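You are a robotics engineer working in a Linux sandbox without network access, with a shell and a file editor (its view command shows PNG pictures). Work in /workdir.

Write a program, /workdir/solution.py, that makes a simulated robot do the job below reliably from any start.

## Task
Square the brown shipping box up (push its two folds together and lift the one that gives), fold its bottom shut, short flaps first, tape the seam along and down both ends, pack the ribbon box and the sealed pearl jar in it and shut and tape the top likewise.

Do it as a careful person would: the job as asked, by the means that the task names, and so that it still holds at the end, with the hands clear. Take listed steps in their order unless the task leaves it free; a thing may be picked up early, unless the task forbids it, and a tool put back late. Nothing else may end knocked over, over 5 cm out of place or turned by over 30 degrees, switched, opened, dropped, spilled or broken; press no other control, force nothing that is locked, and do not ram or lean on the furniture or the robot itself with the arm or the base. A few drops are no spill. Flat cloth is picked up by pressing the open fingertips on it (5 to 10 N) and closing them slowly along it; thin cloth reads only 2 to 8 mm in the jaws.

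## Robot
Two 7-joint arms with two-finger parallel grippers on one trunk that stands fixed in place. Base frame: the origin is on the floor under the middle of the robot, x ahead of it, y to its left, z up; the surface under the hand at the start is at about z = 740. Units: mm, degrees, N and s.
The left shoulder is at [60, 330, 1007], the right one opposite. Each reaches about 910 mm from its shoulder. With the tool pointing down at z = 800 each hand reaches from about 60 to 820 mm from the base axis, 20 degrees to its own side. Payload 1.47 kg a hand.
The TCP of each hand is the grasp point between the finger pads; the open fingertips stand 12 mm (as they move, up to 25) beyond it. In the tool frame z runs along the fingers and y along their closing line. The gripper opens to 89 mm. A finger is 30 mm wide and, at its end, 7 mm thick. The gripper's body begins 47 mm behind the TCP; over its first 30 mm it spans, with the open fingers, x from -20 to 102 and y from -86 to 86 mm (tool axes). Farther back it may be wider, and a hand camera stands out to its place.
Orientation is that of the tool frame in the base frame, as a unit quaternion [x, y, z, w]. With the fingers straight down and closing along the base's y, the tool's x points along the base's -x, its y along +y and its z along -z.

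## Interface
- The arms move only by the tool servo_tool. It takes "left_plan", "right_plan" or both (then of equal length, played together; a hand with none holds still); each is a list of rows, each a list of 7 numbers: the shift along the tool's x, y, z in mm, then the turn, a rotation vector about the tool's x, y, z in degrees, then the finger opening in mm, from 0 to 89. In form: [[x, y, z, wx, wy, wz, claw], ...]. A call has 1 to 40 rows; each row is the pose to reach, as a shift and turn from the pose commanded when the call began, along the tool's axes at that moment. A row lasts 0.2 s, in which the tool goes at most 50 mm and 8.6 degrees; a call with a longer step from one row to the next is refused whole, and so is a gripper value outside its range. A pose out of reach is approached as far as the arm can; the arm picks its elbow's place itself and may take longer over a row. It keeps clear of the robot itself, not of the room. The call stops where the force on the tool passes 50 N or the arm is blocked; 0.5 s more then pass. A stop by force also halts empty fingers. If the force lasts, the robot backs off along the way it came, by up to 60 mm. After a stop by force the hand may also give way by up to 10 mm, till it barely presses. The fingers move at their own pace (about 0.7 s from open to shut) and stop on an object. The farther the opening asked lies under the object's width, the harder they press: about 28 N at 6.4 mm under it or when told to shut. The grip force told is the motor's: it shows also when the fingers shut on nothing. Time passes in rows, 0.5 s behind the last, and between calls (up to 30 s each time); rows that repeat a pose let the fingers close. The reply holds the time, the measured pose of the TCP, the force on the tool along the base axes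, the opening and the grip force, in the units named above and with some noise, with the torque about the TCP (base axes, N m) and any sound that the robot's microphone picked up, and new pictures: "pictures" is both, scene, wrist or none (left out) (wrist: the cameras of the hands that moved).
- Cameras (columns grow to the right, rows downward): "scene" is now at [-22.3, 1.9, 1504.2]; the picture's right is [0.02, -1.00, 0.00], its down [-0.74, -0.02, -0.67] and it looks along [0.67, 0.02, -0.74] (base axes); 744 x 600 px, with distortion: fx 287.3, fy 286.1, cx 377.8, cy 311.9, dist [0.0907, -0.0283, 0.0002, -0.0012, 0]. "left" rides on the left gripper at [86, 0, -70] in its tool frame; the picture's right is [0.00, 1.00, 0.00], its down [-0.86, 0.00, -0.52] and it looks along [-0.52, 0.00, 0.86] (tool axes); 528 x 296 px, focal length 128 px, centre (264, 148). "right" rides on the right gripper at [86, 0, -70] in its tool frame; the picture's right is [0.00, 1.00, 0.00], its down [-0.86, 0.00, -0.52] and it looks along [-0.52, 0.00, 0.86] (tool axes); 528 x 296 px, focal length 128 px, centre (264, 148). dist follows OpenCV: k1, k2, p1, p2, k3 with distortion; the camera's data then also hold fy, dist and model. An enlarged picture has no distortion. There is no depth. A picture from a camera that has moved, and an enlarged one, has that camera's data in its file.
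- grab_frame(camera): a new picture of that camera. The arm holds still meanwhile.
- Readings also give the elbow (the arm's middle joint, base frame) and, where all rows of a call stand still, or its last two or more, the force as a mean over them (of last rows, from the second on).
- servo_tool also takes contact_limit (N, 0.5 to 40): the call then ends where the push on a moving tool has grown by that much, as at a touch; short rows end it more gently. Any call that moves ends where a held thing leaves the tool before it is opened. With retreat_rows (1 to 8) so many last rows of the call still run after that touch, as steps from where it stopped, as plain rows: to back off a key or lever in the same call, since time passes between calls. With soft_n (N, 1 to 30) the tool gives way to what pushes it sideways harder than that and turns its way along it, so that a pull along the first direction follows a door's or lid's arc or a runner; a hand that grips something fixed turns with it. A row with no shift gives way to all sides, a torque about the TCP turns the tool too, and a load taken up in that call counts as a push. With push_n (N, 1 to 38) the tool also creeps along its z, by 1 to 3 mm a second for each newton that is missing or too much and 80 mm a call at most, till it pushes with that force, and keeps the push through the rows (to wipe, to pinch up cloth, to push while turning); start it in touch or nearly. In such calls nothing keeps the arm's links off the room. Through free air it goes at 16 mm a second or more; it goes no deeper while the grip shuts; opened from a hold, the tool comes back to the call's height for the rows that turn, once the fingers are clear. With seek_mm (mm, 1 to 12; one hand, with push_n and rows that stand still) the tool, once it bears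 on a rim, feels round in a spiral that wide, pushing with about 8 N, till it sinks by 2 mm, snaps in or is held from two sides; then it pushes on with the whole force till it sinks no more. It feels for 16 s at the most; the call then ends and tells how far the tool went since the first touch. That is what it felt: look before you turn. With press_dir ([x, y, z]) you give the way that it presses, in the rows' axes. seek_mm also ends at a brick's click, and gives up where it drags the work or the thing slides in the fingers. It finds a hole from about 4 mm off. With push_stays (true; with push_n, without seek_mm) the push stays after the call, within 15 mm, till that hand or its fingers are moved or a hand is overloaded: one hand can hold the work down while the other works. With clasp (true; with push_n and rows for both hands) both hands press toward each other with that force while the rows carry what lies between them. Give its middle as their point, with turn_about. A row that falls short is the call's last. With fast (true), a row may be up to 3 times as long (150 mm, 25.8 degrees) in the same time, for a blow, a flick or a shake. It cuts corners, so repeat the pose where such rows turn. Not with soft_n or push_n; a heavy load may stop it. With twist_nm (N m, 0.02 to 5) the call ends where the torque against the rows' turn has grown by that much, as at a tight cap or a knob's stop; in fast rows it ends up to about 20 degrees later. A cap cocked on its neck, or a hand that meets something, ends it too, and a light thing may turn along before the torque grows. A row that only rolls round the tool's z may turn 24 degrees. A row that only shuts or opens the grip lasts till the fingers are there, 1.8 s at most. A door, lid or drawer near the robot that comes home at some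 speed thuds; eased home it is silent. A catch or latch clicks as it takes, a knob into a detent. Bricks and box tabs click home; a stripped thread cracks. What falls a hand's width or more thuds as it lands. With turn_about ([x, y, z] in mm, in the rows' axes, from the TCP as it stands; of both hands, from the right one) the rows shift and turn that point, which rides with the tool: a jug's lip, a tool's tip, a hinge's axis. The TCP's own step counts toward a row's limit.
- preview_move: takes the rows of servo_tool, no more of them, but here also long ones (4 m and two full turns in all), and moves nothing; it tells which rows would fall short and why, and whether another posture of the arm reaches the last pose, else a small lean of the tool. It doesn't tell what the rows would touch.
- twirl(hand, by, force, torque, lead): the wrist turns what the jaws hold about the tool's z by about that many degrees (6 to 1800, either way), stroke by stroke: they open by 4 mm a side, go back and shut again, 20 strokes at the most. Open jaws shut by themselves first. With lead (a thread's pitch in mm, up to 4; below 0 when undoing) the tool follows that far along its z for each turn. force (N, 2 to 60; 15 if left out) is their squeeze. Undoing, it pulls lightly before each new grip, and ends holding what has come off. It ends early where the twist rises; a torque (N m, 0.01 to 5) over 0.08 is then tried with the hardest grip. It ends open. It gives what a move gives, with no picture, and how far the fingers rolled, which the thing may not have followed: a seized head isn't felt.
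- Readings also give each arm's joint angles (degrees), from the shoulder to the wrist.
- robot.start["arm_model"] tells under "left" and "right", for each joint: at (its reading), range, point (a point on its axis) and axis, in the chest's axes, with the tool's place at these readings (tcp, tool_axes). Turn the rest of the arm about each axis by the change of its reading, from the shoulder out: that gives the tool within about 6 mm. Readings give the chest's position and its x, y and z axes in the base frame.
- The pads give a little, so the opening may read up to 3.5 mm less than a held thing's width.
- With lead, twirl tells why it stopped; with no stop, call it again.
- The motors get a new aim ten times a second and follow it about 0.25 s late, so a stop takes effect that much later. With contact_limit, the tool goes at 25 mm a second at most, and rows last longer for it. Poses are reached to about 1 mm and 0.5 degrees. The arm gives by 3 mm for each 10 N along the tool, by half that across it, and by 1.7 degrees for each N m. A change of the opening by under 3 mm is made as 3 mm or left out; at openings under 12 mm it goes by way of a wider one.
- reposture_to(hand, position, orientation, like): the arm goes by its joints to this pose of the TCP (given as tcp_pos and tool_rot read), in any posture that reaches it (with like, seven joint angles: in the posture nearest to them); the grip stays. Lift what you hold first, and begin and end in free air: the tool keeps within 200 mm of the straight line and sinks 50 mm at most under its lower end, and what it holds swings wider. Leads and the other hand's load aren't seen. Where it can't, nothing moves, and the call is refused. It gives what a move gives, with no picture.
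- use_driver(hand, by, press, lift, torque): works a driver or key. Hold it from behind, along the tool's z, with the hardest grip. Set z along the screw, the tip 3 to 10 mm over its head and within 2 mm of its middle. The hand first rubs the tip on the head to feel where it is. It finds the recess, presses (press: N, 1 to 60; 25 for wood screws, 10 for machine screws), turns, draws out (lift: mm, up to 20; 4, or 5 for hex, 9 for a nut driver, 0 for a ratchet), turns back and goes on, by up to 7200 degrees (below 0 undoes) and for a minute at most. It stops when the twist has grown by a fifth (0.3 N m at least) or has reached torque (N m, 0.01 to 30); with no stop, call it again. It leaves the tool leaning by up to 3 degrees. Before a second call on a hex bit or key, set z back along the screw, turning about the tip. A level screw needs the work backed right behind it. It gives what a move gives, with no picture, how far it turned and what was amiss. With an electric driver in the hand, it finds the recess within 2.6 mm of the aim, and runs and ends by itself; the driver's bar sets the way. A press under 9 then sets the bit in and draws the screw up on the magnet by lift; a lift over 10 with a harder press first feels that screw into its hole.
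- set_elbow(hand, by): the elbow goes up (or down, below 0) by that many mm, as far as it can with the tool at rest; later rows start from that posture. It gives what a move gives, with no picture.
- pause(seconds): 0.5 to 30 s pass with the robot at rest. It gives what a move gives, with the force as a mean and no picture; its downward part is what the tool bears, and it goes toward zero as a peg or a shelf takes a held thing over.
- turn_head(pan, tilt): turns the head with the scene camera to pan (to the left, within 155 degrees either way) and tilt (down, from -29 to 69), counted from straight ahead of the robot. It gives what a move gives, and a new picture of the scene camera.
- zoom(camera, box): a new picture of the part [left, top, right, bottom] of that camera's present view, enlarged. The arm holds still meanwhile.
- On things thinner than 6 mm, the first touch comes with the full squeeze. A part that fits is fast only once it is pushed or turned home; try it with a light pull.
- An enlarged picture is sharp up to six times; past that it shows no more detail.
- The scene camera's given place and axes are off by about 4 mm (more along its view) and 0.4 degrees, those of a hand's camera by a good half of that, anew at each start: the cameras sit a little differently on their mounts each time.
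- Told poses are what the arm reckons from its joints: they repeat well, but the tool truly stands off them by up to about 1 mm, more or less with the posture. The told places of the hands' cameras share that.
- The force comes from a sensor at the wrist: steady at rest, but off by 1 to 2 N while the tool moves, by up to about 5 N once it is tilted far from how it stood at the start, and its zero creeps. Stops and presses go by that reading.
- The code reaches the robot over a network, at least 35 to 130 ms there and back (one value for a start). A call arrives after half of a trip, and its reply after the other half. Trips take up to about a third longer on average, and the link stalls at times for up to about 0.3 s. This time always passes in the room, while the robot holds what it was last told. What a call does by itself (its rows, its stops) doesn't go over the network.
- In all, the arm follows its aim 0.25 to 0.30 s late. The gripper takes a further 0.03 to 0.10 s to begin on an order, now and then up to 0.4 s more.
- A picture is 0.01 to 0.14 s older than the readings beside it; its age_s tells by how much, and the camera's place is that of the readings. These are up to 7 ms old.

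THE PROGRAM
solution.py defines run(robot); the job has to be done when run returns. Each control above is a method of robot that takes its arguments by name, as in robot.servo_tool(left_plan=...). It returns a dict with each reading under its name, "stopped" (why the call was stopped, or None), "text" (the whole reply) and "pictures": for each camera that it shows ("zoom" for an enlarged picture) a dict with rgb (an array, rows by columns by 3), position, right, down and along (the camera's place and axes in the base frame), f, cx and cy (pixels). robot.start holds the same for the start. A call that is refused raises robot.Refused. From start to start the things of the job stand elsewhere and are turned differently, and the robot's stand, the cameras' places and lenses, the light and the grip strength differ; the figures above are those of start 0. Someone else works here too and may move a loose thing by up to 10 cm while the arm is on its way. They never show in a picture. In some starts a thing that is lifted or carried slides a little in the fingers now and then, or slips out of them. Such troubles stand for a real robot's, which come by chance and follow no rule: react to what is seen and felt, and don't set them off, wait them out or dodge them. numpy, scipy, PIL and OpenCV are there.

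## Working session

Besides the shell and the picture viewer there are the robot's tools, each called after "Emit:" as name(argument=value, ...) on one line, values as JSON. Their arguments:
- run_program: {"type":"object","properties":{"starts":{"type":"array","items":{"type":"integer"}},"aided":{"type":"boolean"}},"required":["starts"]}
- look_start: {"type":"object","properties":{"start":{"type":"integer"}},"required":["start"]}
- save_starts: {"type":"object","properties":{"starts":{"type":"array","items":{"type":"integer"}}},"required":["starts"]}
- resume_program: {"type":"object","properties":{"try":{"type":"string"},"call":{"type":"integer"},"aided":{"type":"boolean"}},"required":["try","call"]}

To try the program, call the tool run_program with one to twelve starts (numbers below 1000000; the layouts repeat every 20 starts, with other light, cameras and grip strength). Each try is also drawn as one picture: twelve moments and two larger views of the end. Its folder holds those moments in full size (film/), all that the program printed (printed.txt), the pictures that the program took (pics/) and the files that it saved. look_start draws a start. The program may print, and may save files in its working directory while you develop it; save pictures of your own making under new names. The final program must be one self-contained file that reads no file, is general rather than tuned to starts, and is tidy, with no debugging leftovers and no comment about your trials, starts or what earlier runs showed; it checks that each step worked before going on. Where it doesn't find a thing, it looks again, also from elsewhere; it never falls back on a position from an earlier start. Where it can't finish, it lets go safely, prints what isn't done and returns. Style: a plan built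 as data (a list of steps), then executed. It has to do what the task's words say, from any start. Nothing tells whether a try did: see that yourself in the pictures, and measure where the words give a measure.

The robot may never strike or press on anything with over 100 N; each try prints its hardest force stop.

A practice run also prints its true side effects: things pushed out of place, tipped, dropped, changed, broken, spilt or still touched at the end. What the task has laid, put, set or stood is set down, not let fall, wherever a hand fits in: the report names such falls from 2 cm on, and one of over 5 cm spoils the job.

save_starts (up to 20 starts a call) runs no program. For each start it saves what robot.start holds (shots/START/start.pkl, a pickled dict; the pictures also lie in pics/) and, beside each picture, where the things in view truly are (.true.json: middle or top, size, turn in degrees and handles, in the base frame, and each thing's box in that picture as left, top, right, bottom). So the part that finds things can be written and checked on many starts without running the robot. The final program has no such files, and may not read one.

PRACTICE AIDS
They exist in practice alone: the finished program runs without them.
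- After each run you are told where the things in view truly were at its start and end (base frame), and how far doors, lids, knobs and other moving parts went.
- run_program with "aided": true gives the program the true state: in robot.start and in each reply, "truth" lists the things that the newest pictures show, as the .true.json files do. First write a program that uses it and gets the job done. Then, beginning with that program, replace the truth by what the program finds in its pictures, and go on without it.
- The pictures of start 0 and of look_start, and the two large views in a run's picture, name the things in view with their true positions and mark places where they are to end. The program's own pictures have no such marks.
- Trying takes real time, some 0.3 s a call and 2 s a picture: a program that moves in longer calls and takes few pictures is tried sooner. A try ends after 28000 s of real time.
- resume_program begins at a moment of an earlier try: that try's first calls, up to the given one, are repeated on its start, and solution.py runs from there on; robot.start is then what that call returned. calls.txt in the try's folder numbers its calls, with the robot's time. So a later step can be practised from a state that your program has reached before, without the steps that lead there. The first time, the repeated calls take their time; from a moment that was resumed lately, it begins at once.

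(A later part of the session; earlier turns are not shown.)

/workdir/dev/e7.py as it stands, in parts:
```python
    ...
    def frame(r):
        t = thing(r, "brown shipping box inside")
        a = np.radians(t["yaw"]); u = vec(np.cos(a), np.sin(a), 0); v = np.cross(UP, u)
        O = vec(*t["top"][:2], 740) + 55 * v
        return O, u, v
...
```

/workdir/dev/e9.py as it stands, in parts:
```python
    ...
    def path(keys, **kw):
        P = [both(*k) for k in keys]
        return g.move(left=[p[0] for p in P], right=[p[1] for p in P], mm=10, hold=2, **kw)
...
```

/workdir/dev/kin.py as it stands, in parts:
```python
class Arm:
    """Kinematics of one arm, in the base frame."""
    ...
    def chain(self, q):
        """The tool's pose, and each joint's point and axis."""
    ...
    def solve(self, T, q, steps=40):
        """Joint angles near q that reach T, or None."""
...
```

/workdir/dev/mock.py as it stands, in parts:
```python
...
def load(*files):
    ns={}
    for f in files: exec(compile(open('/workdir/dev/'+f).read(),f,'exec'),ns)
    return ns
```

View /workdir/runs/027_start0/film.png

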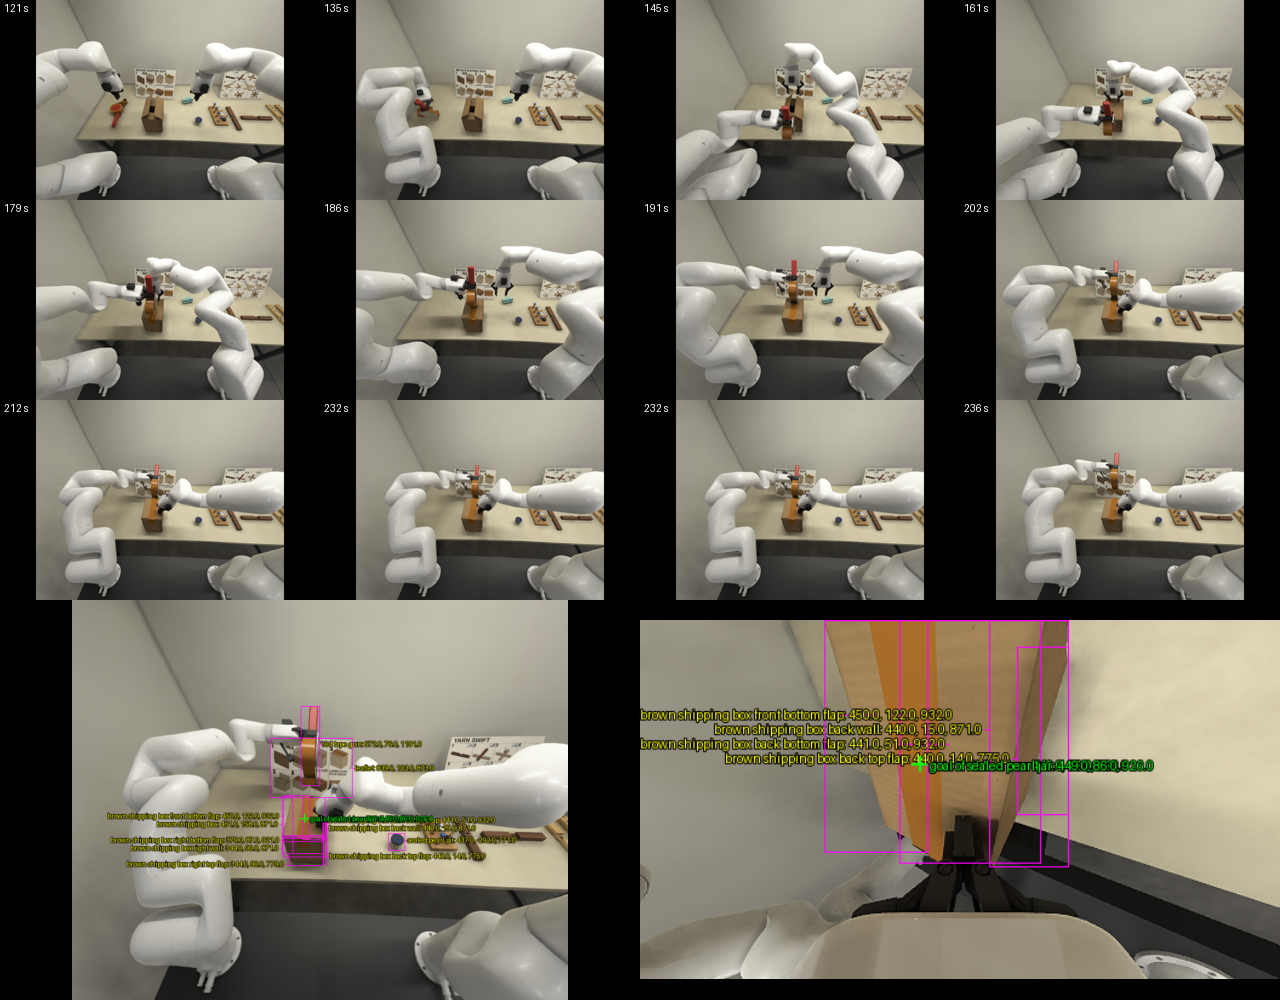

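```bash
cd /workdir
python3 - <<'EOF'
import json,glob,numpy as np
for n in range(20):
    T={}
    for f in glob.glob(f'shots/{n}/pics/*.true.json'):
        for t in json.load(open(f))['things']: T.setdefault(t['name'],t)
    g=lambda k:(T[k].get('centre',T[k].get('top'))[:2]+[T[k].get('yaw')]) if k in T else None
    print(n,'box',g('brown shipping box inside'),'gun',g('red tape gun'),'rib',g('ribbon box'),'jar',g('sealed pearl jar'),'leaf',g('leaflet'))
EOF
python3 -c "import matplotlib; print(matplotlib.__version__)"; python3 - <<'EOF'
import pickle,numpy as np
s=pickle.load(open('/workdir/shots/0/start.pkl','rb'))
m=s['arm_model']['left']; print(m['range']); print(np.round(m['point'])); print(m['tcp'], np.round(m['axis'],2))
EOF
```

```text
0 box [450.0, 205.0, -107.0] gun [521.0, 445.0, 2.0] rib [693.0, -241.0, -74.0] jar [437.0, -292.0, 25.0] leaf None
1 box [362.0, 77.0, -95.0] gun None rib [604.0, -175.0, -46.0] jar [429.0, -229.0, 58.0] leaf [695.0, 146.0, -94.0]
2 box [354.0, 47.0, -76.0] gun None rib [612.0, -236.0, -152.0] jar [419.0, -247.0, -1.0] leaf None
3 box [461.0, 219.0, -133.0] gun [504.0, 416.0, -15.0] rib [504.0, -194.0, -106.0] jar [407.0, -154.0, 76.0] leaf [806.0, -38.0, -88.0]
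4 box [475.0, 205.0, -90.0] gun None rib [634.0, -91.0, 3.0] jar [418.0, -177.0, -137.0] leaf None
5 box [491.0, 203.0, -101.0] gun None rib [616.0, -207.0, -133.0] jar [455.0, -149.0, 49.0] leaf None
6 box [445.0, -21.0, -85.0] gun None rib [508.0, -362.0, -164.0] jar [306.0, -368.0, 107.0] leaf None
7 box [366.0, 95.0, -12.0] gun [486.0, 459.0, -16.0] rib [707.0, -98.0, 5.0] jar [415.0, -107.0, 12.0] leaf None
8 box [475.0, 205.0, -90.0] gun [544.0, 452.0, -10.0] rib [572.0, -239.0, 72.0] jar [591.0, -140.0, 15.0] leaf None
9 box [436.0, 177.0, -119.0] gun None rib [594.0, -194.0, -73.0] jar [391.0, -136.0, -81.0] leaf None
10 box [418.0, 187.0, -100.0] gun None rib [571.0, -130.0, 31.0] jar [446.0, -151.0, 6.0] leaf None
11 box [473.0, 194.0, -127.0] gun [465.0, 435.0, -12.0] rib [557.0, -145.0, 115.0] jar [410.0, -176.0, -151.0] leaf None
12 box [365.0, 108.0, -103.0] gun [498.0, 286.0, 0.0] rib [578.0, -273.0, 82.0] jar [357.0, -218.0, -153.0] leaf None
13 box [457.0, 176.0, -78.0] gun [578.0, 472.0, -8.0] rib [563.0, -239.0, 23.0] jar [472.0, -137.0, -84.0] leaf [770.0, 134.0, -84.0]
14 box [308.0, 120.0, -75.0] gun [464.0, 413.0, -27.0] rib [575.0, -194.0, 160.0] jar [296.0, -224.0, 61.0] leaf [748.0, 71.0, -92.0]
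15 box [333.0, 106.0, -63.0] gun [401.0, 340.0, -3.0] rib [486.0, -239.0, 160.0] jar [391.0, -340.0, -67.0] leaf [707.0, -49.0, -92.0]
16 box [309.0, 185.0, -62.0] gun None rib [496.0, -120.0, 36.0] jar [639.0, -178.0, -32.0] leaf [693.0, 132.0, -86.0]
17 box [377.0, 53.0, -109.0] gun [431.0, 335.0, -13.0] rib [548.0, -294.0, -20.0] jar [273.0, -249.0, -127.0] leaf None
18 box [415.0, 213.0, -119.0] gun [474.0, 503.0, 0.0] rib [379.0, -177.0, -88.0] jar [261.0, -91.0, -105.0] leaf None
19 box [454.0, 225.0, -106.0] gun [536.0, 442.0, -1.0] rib [569.0, -135.0, 55.0] jar [389.0, -103.0, -136.0] leaf None
[[-175.0, 175.0], [-116.0, 118.0], [-175.0, 175.0], [-3.0, 181.0], [-175.0, 175.0], [-95.0, 178.0], [-175.0, 175.0]]
[[ 60. 330.   0.]
 [ 60. 330.   0.]
 [102. 516. 222.]
 [151. 499. 228.]
 [474. 361. 238.]
 [474. 361. 238.]
 [538. 321. 141.]]
[538.4, 321.4, -8.9] [[ 0.    0.   -1.  ]
 [ 0.98 -0.22  0.  ]
 [-0.14 -0.64 -0.76]
 [ 0.32  0.7  -0.64]
 [-0.84  0.52  0.14]
 [ 0.52  0.85  0.  ]
 [ 0.   -0.    1.  ]]Traceback (most recent call last):
  File "<string>", line 1, in <module>
    import matplotlib; print(matplotlib.__version__)
    ^^^^^^^^^^^^^^^^^
ModuleNotFoundError: No module named 'matplotlib'
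```

```bash
cd /workdir; python3 - <<'EOF'
import pickle,numpy as np
for n in range(20):
    s=pickle.load(open(f'/workdir/shots/{n}/start.pkl','rb'))
    c=s['pictures']['scene']
    print(n,np.round(s['left_tcp_pos']).astype(int),np.round(s['left_joint angles']).astype(int),np.round(s['right_tcp_pos']).astype(int),np.round(s['right_joint angles']).astype(int),s['head pan, tilt'],c['f'])
print(s.keys()); print({k:v for k,v in c.items() if k!='rgb'})
EOF
```

```text
0 [538 322 998] [ 103  -41  -81  108  -41   82 -148] [ 466 -649 1032] [-10   8 -30  98   4  75 139] [1.3, 47.8] 287.3
1 [ 429  172 1060] [  39  -16  -14  117   -4   78 -153] [ 429 -174 1065] [  84  -26  -49  116  -20   82 -139] [-8.6, 55.5] 358.2
2 [ 445  127 1043] [  41   -9  -12  114   -2   75 -151] [ 448 -286 1017] [  68  -29  -51  125  -23   76 -153] [-6.5, 55.2] 349.7
3 [ 400  232 1082] [  84  -41  -46  120  -28   92 -135] [ 454  -91 1047] [  26   -4    5  108    0   76 -149] [-0.7, 55.9] 309.0
4 [ 364  285 1089] [  64  -45  -35  125  -24   93 -144] [ 495 -608 1001] [ -6   9 -29 102   5  70 144] [-1.4, 55.7] 357.6
5 [ 386  254 1063] [  35  -30  -17  128   -8   81 -159] [ 483 -626  985] [-32   8  -4 104   0  68 144] [6.1, 53.5] 324.0
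6 [ 388   53 1092] [  37  -10    3  107    0   83 -140] [ 384 -258 1055] [  73  -44  -42  128  -28   88 -139] [-23.0, 54.7] 299.7
7 [ 473  249 1013] [  88  -30  -64  120  -28   77 -145] [ 473 -639 1034] [-24   8 -13  97   2  76 142] [-5.2, 54.7] 378.2
8 [ 478  333 1024] [-60 -20  52 120  17  74 166] [ 454  -86 1040] [  26   -3    5  108    0   75 -149] [3.4, 51.9] 298.0
9 [ 421  191 1081] [  38  -18  -14  116   -4   82 -155] [ 382 -567 1071] [-49 -16  11 116   3  80 141] [2.5, 54.8] 363.9
10 [ 377  268 1090] [  52  -36  -28  124  -16   88 -152] [ 436 -154  998] [  83  -20  -52  124  -16   70 -141] [4.4, 54.5] 324.4
11 [ 420  194 1011] [  38  -18  -16  128   -5   70 -155] [ 441 -141 1042] [  83  -18  -50  116  -14   76 -142] [1.7, 55.3] 306.4
12 [ 367  135 1091] [  61  -24  -22  118   -9   85 -139] [ 404 -226 1057] [  77  -37  -45  124  -25   85 -139] [0.3, 58.0] 281.1
13 [ 458  276 1026] [  34  -16  -23  122   -7   73 -166] [ 486  -90 1080] [  22    2    8   96    0   82 -150] [6.4, 54.8] 314.1
14 [478 272 998] [  33  -11  -24  123   -5   68 -168] [ 444 -130 1021] [  53  -10  -23  117   -4   71 -149] [3.8, 58.7] 318.4
15 [ 448  118 1037] [  41   -7  -12  113   -2   74 -150] [ 400 -232 1072] [  77  -38  -44  122  -25   88 -139] [-2.1, 59.5] 301.0
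16 [ 379  265 1090] [  64  -39  -35  123  -21   91 -146] [ 445 -125 1056] [  43   -9  -14  111   -2   77 -150] [12.7, 58.0] 326.7
17 [ 380   96 1078] [  43  -16   -6  115   -2   81 -142] [ 374 -273 1088] [  73  -46  -40  124  -27   94 -139] [-2.5, 60.3] 301.7
18 [ 286  660 1026] [-36 -16 -18 123  -5  73 129] [ 387  -59 1081] [  36  -10    4  109    1   81 -141] [7.0, 59.9] 300.0
19 [ 448  366 1013] [-58 -25  45 126  18  73 158] [ 389  -40 1086] [  37   -8    4  106    1   82 -139] [11.0, 56.6] 334.1
dict_keys(['stopped', 'text', 't', 'left_tcp_pos', 'left_tool_rot', 'left_ft_force', 'left_wrist_torque', 'left_gripper_width', 'left_grasp_force', 'left_joint angles', 'left_elbow', 'right_tcp_pos', 'right_tool_rot', 'right_ft_force', 'right_wrist_torque', 'right_gripper_width', 'right_grasp_force', 'right_joint angles', 'right_elbow', 'chest position', 'chest axes', 'head pan, tilt', 'pictures', 'arm_model'])
{'position': array([ -32.2,   13.6, 1492.7]), 'right': array([ 0.1906, -0.9817,  0.    ]), 'down': array([-0.8194, -0.1591, -0.5507]), 'along': array([ 0.5406,  0.105 , -0.8347]), 'f': 334.1, 'cx': 377.8, 'cy': 311.9, 'fy': 332.7, 'dist': array([ 0.0907, -0.0283,  0.0002, -0.0012,  0.    ]), 'model': 'radial', 'age_s': 0.031}
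```

View /workdir/pics/all0.png

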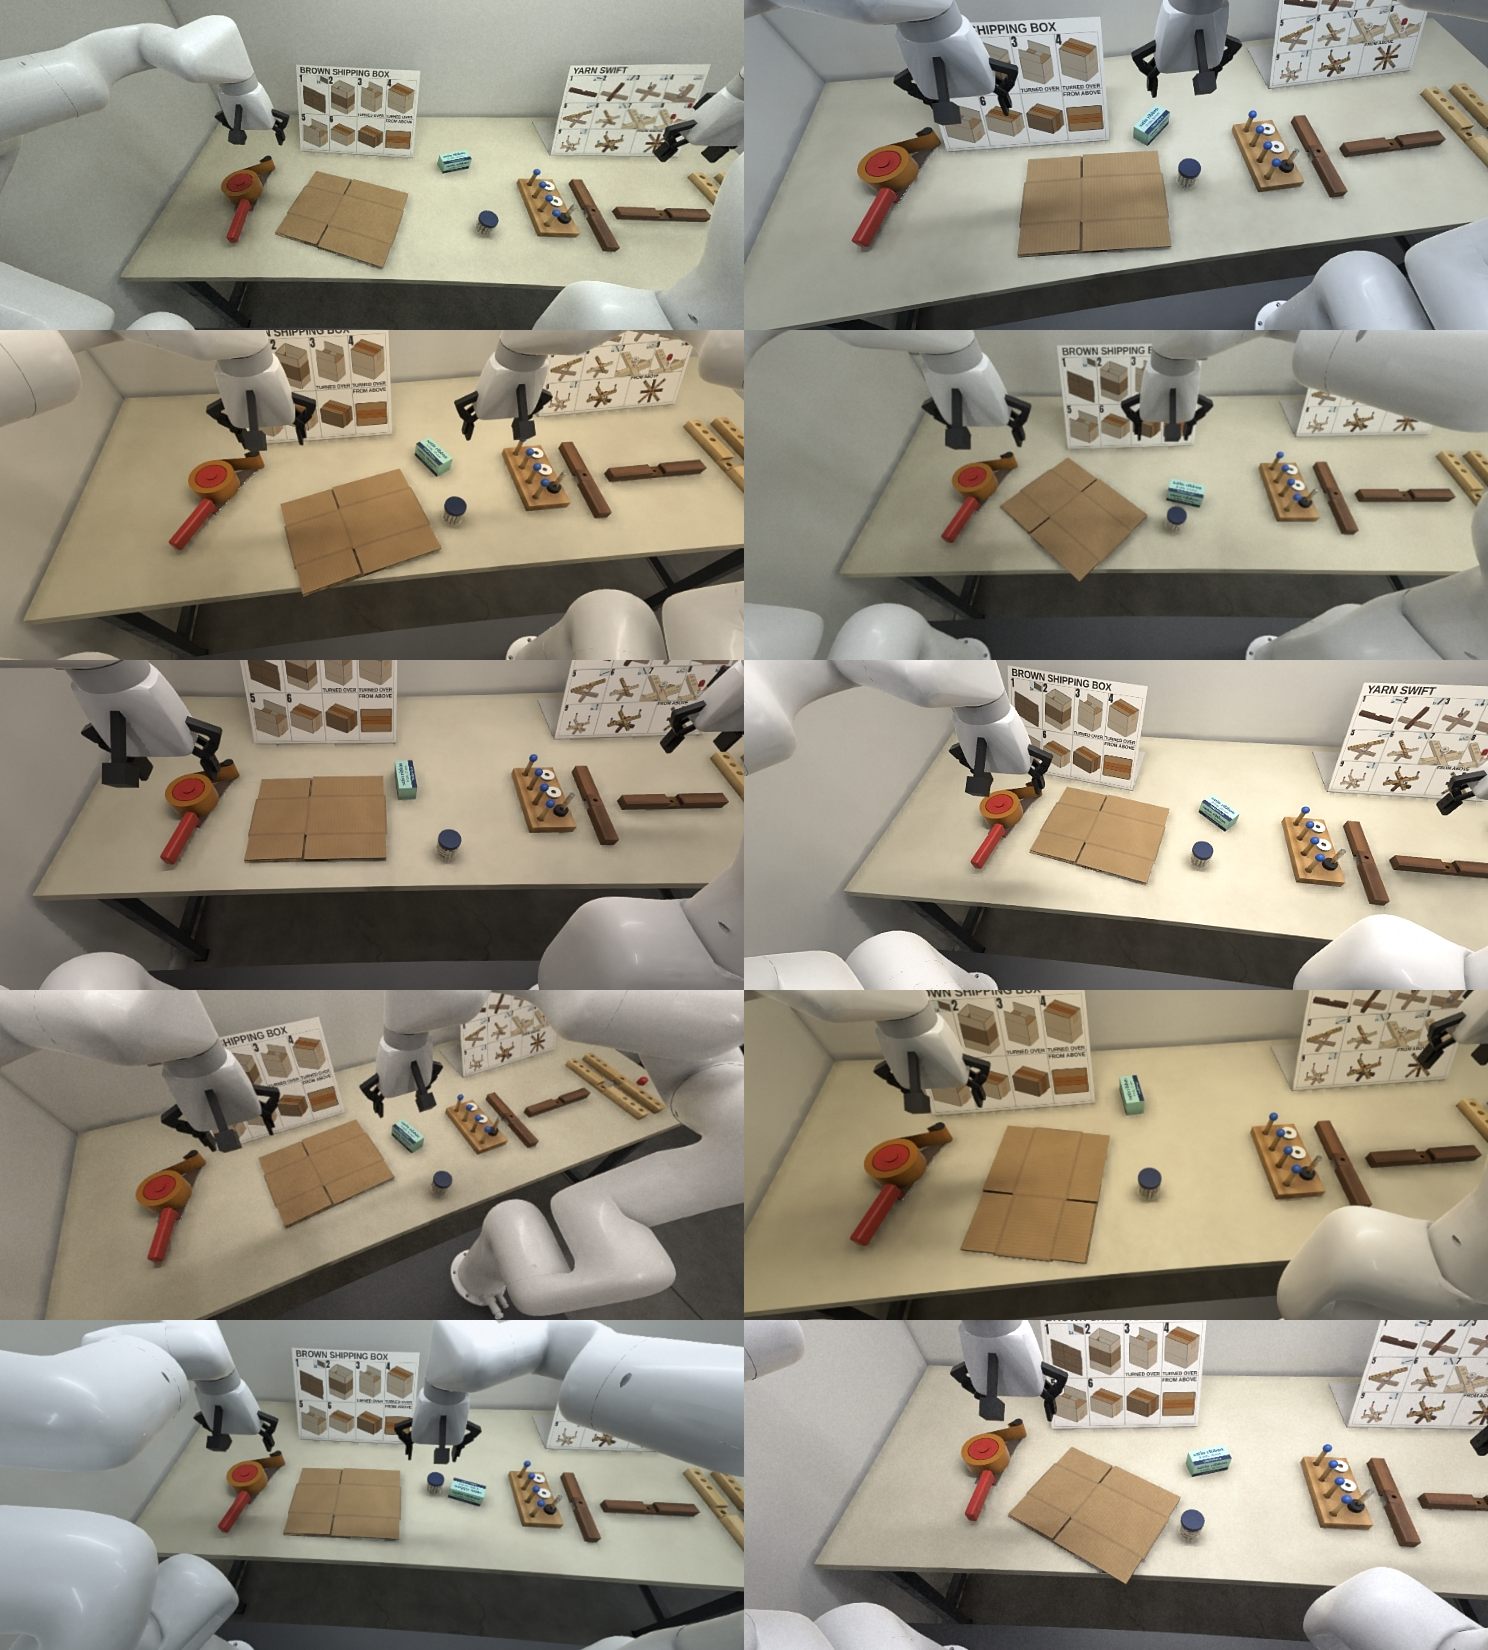

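```bash
mkdir -p /workdir/src; cd /workdir/src
cat > geo.py <<'EOF'
import cv2
import numpy as np
from scipy.spatial.transform import Rotation as Rot

X, Y, UP = np.eye(3)
SIDES = {"left": 1, "right": -1}


class Failed(Exception):
    """A step did not work."""


# ---------------------------------------------------------------- geometry

def vec(*values):
    return np.array(values, float)


def unit(v):
    return v / np.linalg.norm(v)


def cs(deg):
    return np.cos(np.radians(deg)), np.sin(np.radians(deg))


def turn(axis, deg):
    return Rot.from_rotvec(axis * np.radians(deg)).as_matrix()


def pose(p=(0, 0, 0), R=np.eye(3)):
    T = np.eye(4)
    T[:3, :3], T[:3, 3] = R, p
    return T


def spot(x, y, z, yaw):
    return pose((x, y, z), turn(UP, yaw))


def yaw_of(T):
    return np.degrees(np.arctan2(T[1, 0], T[0, 0]))


def carry(T, points):
    return np.asarray(points, float) @ T[:3, :3].T + T[:3, 3]


def shifted(T, d):
    return pose(T[:3, 3] + d, T[:3, :3])


def blend(A, B, k):
    w = Rot.from_matrix(A[:3, :3].T @ B[:3, :3]).as_rotvec()
    return pose(A[:3, 3] + k * (B[:3, 3] - A[:3, 3]), A[:3, :3] @ Rot.from_rotvec(k * w).as_matrix())


def gap(A, B):
    """Distance and angle between two poses."""
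    return np.linalg.norm(A[:3, 3] - B[:3, 3]), np.degrees(Rot.from_matrix(A[:3, :3].T @ B[:3, :3]).magnitude())


def aim(z, camera):
    """Tool axes with the fingers along z and the camera's side toward `camera`."""
    z = unit(z)
    y = unit(np.cross(z, camera))
    return np.column_stack([np.cross(y, z), y, z])


def leaning(toward, deg, camera):
    """Tool axes with the fingers pointing down and `deg` toward a level direction."""
    c, s = cs(deg)
    return aim(toward * s - UP * c, camera)


def placed(R, local, point):
    """The pose with axes R whose own point `local` lies at `point`."""
    return pose(point - R @ local, R)


def within(T, poses):
    """Both hands' poses, given in the frame T, in the base frame."""
    return {side: T @ P for side, P in poses.items()}
EOF
cat > rig.py <<'EOF'


# ---------------------------------------------------------------- the arms

TIP = vec(15, 6, 24.4)          # corner of the shut fingers, in the tool frame
PARK = {"left": pose((340, 400, 1130), aim(-UP, X)), "right": pose((340, -330, 1130), aim(-UP, X))}
PARK_JOINTS = {"left": [-12, -25, 0, 113, 0, 93, -12], "right": [0, -25, 0, 113, 0, 93, 0]}


class Rig:
    """Moves the two hands through poses given in the base frame."""

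    def __init__(self, robot):
        self.robot = robot
        self.reply = robot.start
        self.aimed = {side: self.at(side) for side in SIDES}
        self.claw = {side: 89.0 for side in SIDES}
        self.heard = ""

    def at(self, side):
        return pose(self.reply[side + "_tcp_pos"], Rot.from_quat(self.reply[side + "_tool_rot"]).as_matrix())

    def force(self, side):
        return vec(*self.reply[side + "_ft_force"])

    def width(self, side):
        return self.reply[side + "_gripper_width"]

    def call(self, name, **arguments):
        reply = getattr(self.robot, name)(**arguments)
        if "left_tcp_pos" in reply:
            self.reply = reply
        self.heard += "".join(line for line in reply["text"].splitlines() if line.startswith("heard"))
        return reply

    def play(self, way, mm, deg, hold, claw=None, **options):
        """Play a way (a list of {side: pose}) in even rows. Gives why it stopped, or None."""
        way = [way] if isinstance(way, dict) else way
        self.claw.update(claw or {})
        last = {side: self.aimed[side] for side in SIDES if side in (claw or {}) or any(side in w for w in way)}
        rows = []
        for poses in way:
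            ahead = {**last, **poses}
            count = max(1, *(int(np.ceil(max(np.divide(gap(last[s], ahead[s]), (mm, deg))))) for s in last))
            rows += [{s: blend(last[s], ahead[s], (k + 1) / count) for s in last} for k in range(count)]
            last = ahead
        rows += [last] * hold
        for first in range(0, len(rows), 40):
            part, plans = rows[first:first + 40], {}
            for side in last:
                steps = [np.linalg.inv(self.aimed[side]) @ row[side] for row in part]
                plans[side + "_plan"] = [[*S[:3, 3].tolist(), *Rot.from_matrix(S[:3, :3]).as_rotvec(degrees=True).tolist(),
                                          float(self.claw[side])] for S in steps]
            stopped = self.call("servo_tool", **plans, **options)["stopped"]
            self.aimed.update({side: self.at(side) for side in last} if stopped else part[-1])
            if stopped:
                return stopped
        return None

    def work(self, way, mm=8.0, deg=5.0, hold=2, claw=None):
        """Move in touch with something: the arms' give stays in the aim."""
        stopped = self.play(way, mm, deg, hold, claw)
        if stopped:
            raise Failed(stopped)

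    def go(self, way, mm=30.0, deg=7.0, hold=1, claw=None):
        """Move through free air."""
        self.work(way, mm, deg, hold, claw)
        for side in {side for poses in ([way] if isinstance(way, dict) else way) for side in poses}:
            if np.any(np.greater(gap(self.aimed[side], self.at(side)), (20, 6))):
                self.aimed[side] = self.at(side)
                raise Failed(f"the {side} hand fell short of its place")
            self.aimed[side] = self.at(side)

    def feel(self, way, force=2.0, mm=2.0):
        """Move slowly until something is touched; tells whether it was."""
        return bool(self.play(way, mm, 2.0, 0, contact_limit=force))

    def grip(self, side, opening):
        self.work({}, hold=3, claw={side: opening})

    def offset(self, **shifts):
        return {side: shifted(self.aimed[side], d) for side, d in shifts.items()}

    def park(self, *sides):
        """Raise the hands, take them out of the camera's view and give the arms their usual posture."""
        sides = sides or tuple(SIDES)
        self.go([{s: shifted(self.aimed[s], UP * max(0, 1090 - self.aimed[s][2, 3])) for s in sides}, {s: PARK[s] for s in sides}])
        for side in sides:
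            if np.abs(vec(*self.reply[side + "_joint angles"]) - PARK_JOINTS[side]).max() > 20:
                self.reposture(side)

    def reposture(self, side):
        self.call("reposture_to", hand=side, position=PARK[side][:3, 3].tolist(),
                  orientation=Rot.from_matrix(PARK[side][:3, :3]).as_quat().tolist(), like=PARK_JOINTS[side])
        self.aimed[side] = self.at(side)
EOF
cat > mk.sh <<'EOF'
#!/bin/bash
cd /workdir/src; cat "$@" > /workdir/solution.py; python3 -m py_compile /workdir/solution.py && echo ok
EOF
chmod +x mk.sh; cd ..; python3 - <<'EOF'
import sys,pickle,numpy as np
sys.path.insert(0,'dev')
from mock import *
ns=load('base.py','kin.py'); globals().update(ns)
s=pickle.load(open('shots/0/start.pkl','rb'))
for side,p in (('left',(340,400,1130)),('right',(340,-330,1130))):
    a=Arm(s,side); q=a.solve(pose(vec(*p),aim(-UP,x=vec(1,0,0))),[0,-25,0,113,0,93,0],200); print(side,np.round(q), np.round(a.chain(q)[1][3]))
EOF
```

```text
left [ -3. -35.  -7. 121.  -4.  94.  -9.] [ -66.  329. 1276.]
right [ -0. -36.  -0. 122.  -0.  94.   0.] [ -72. -330. 1274.]
```

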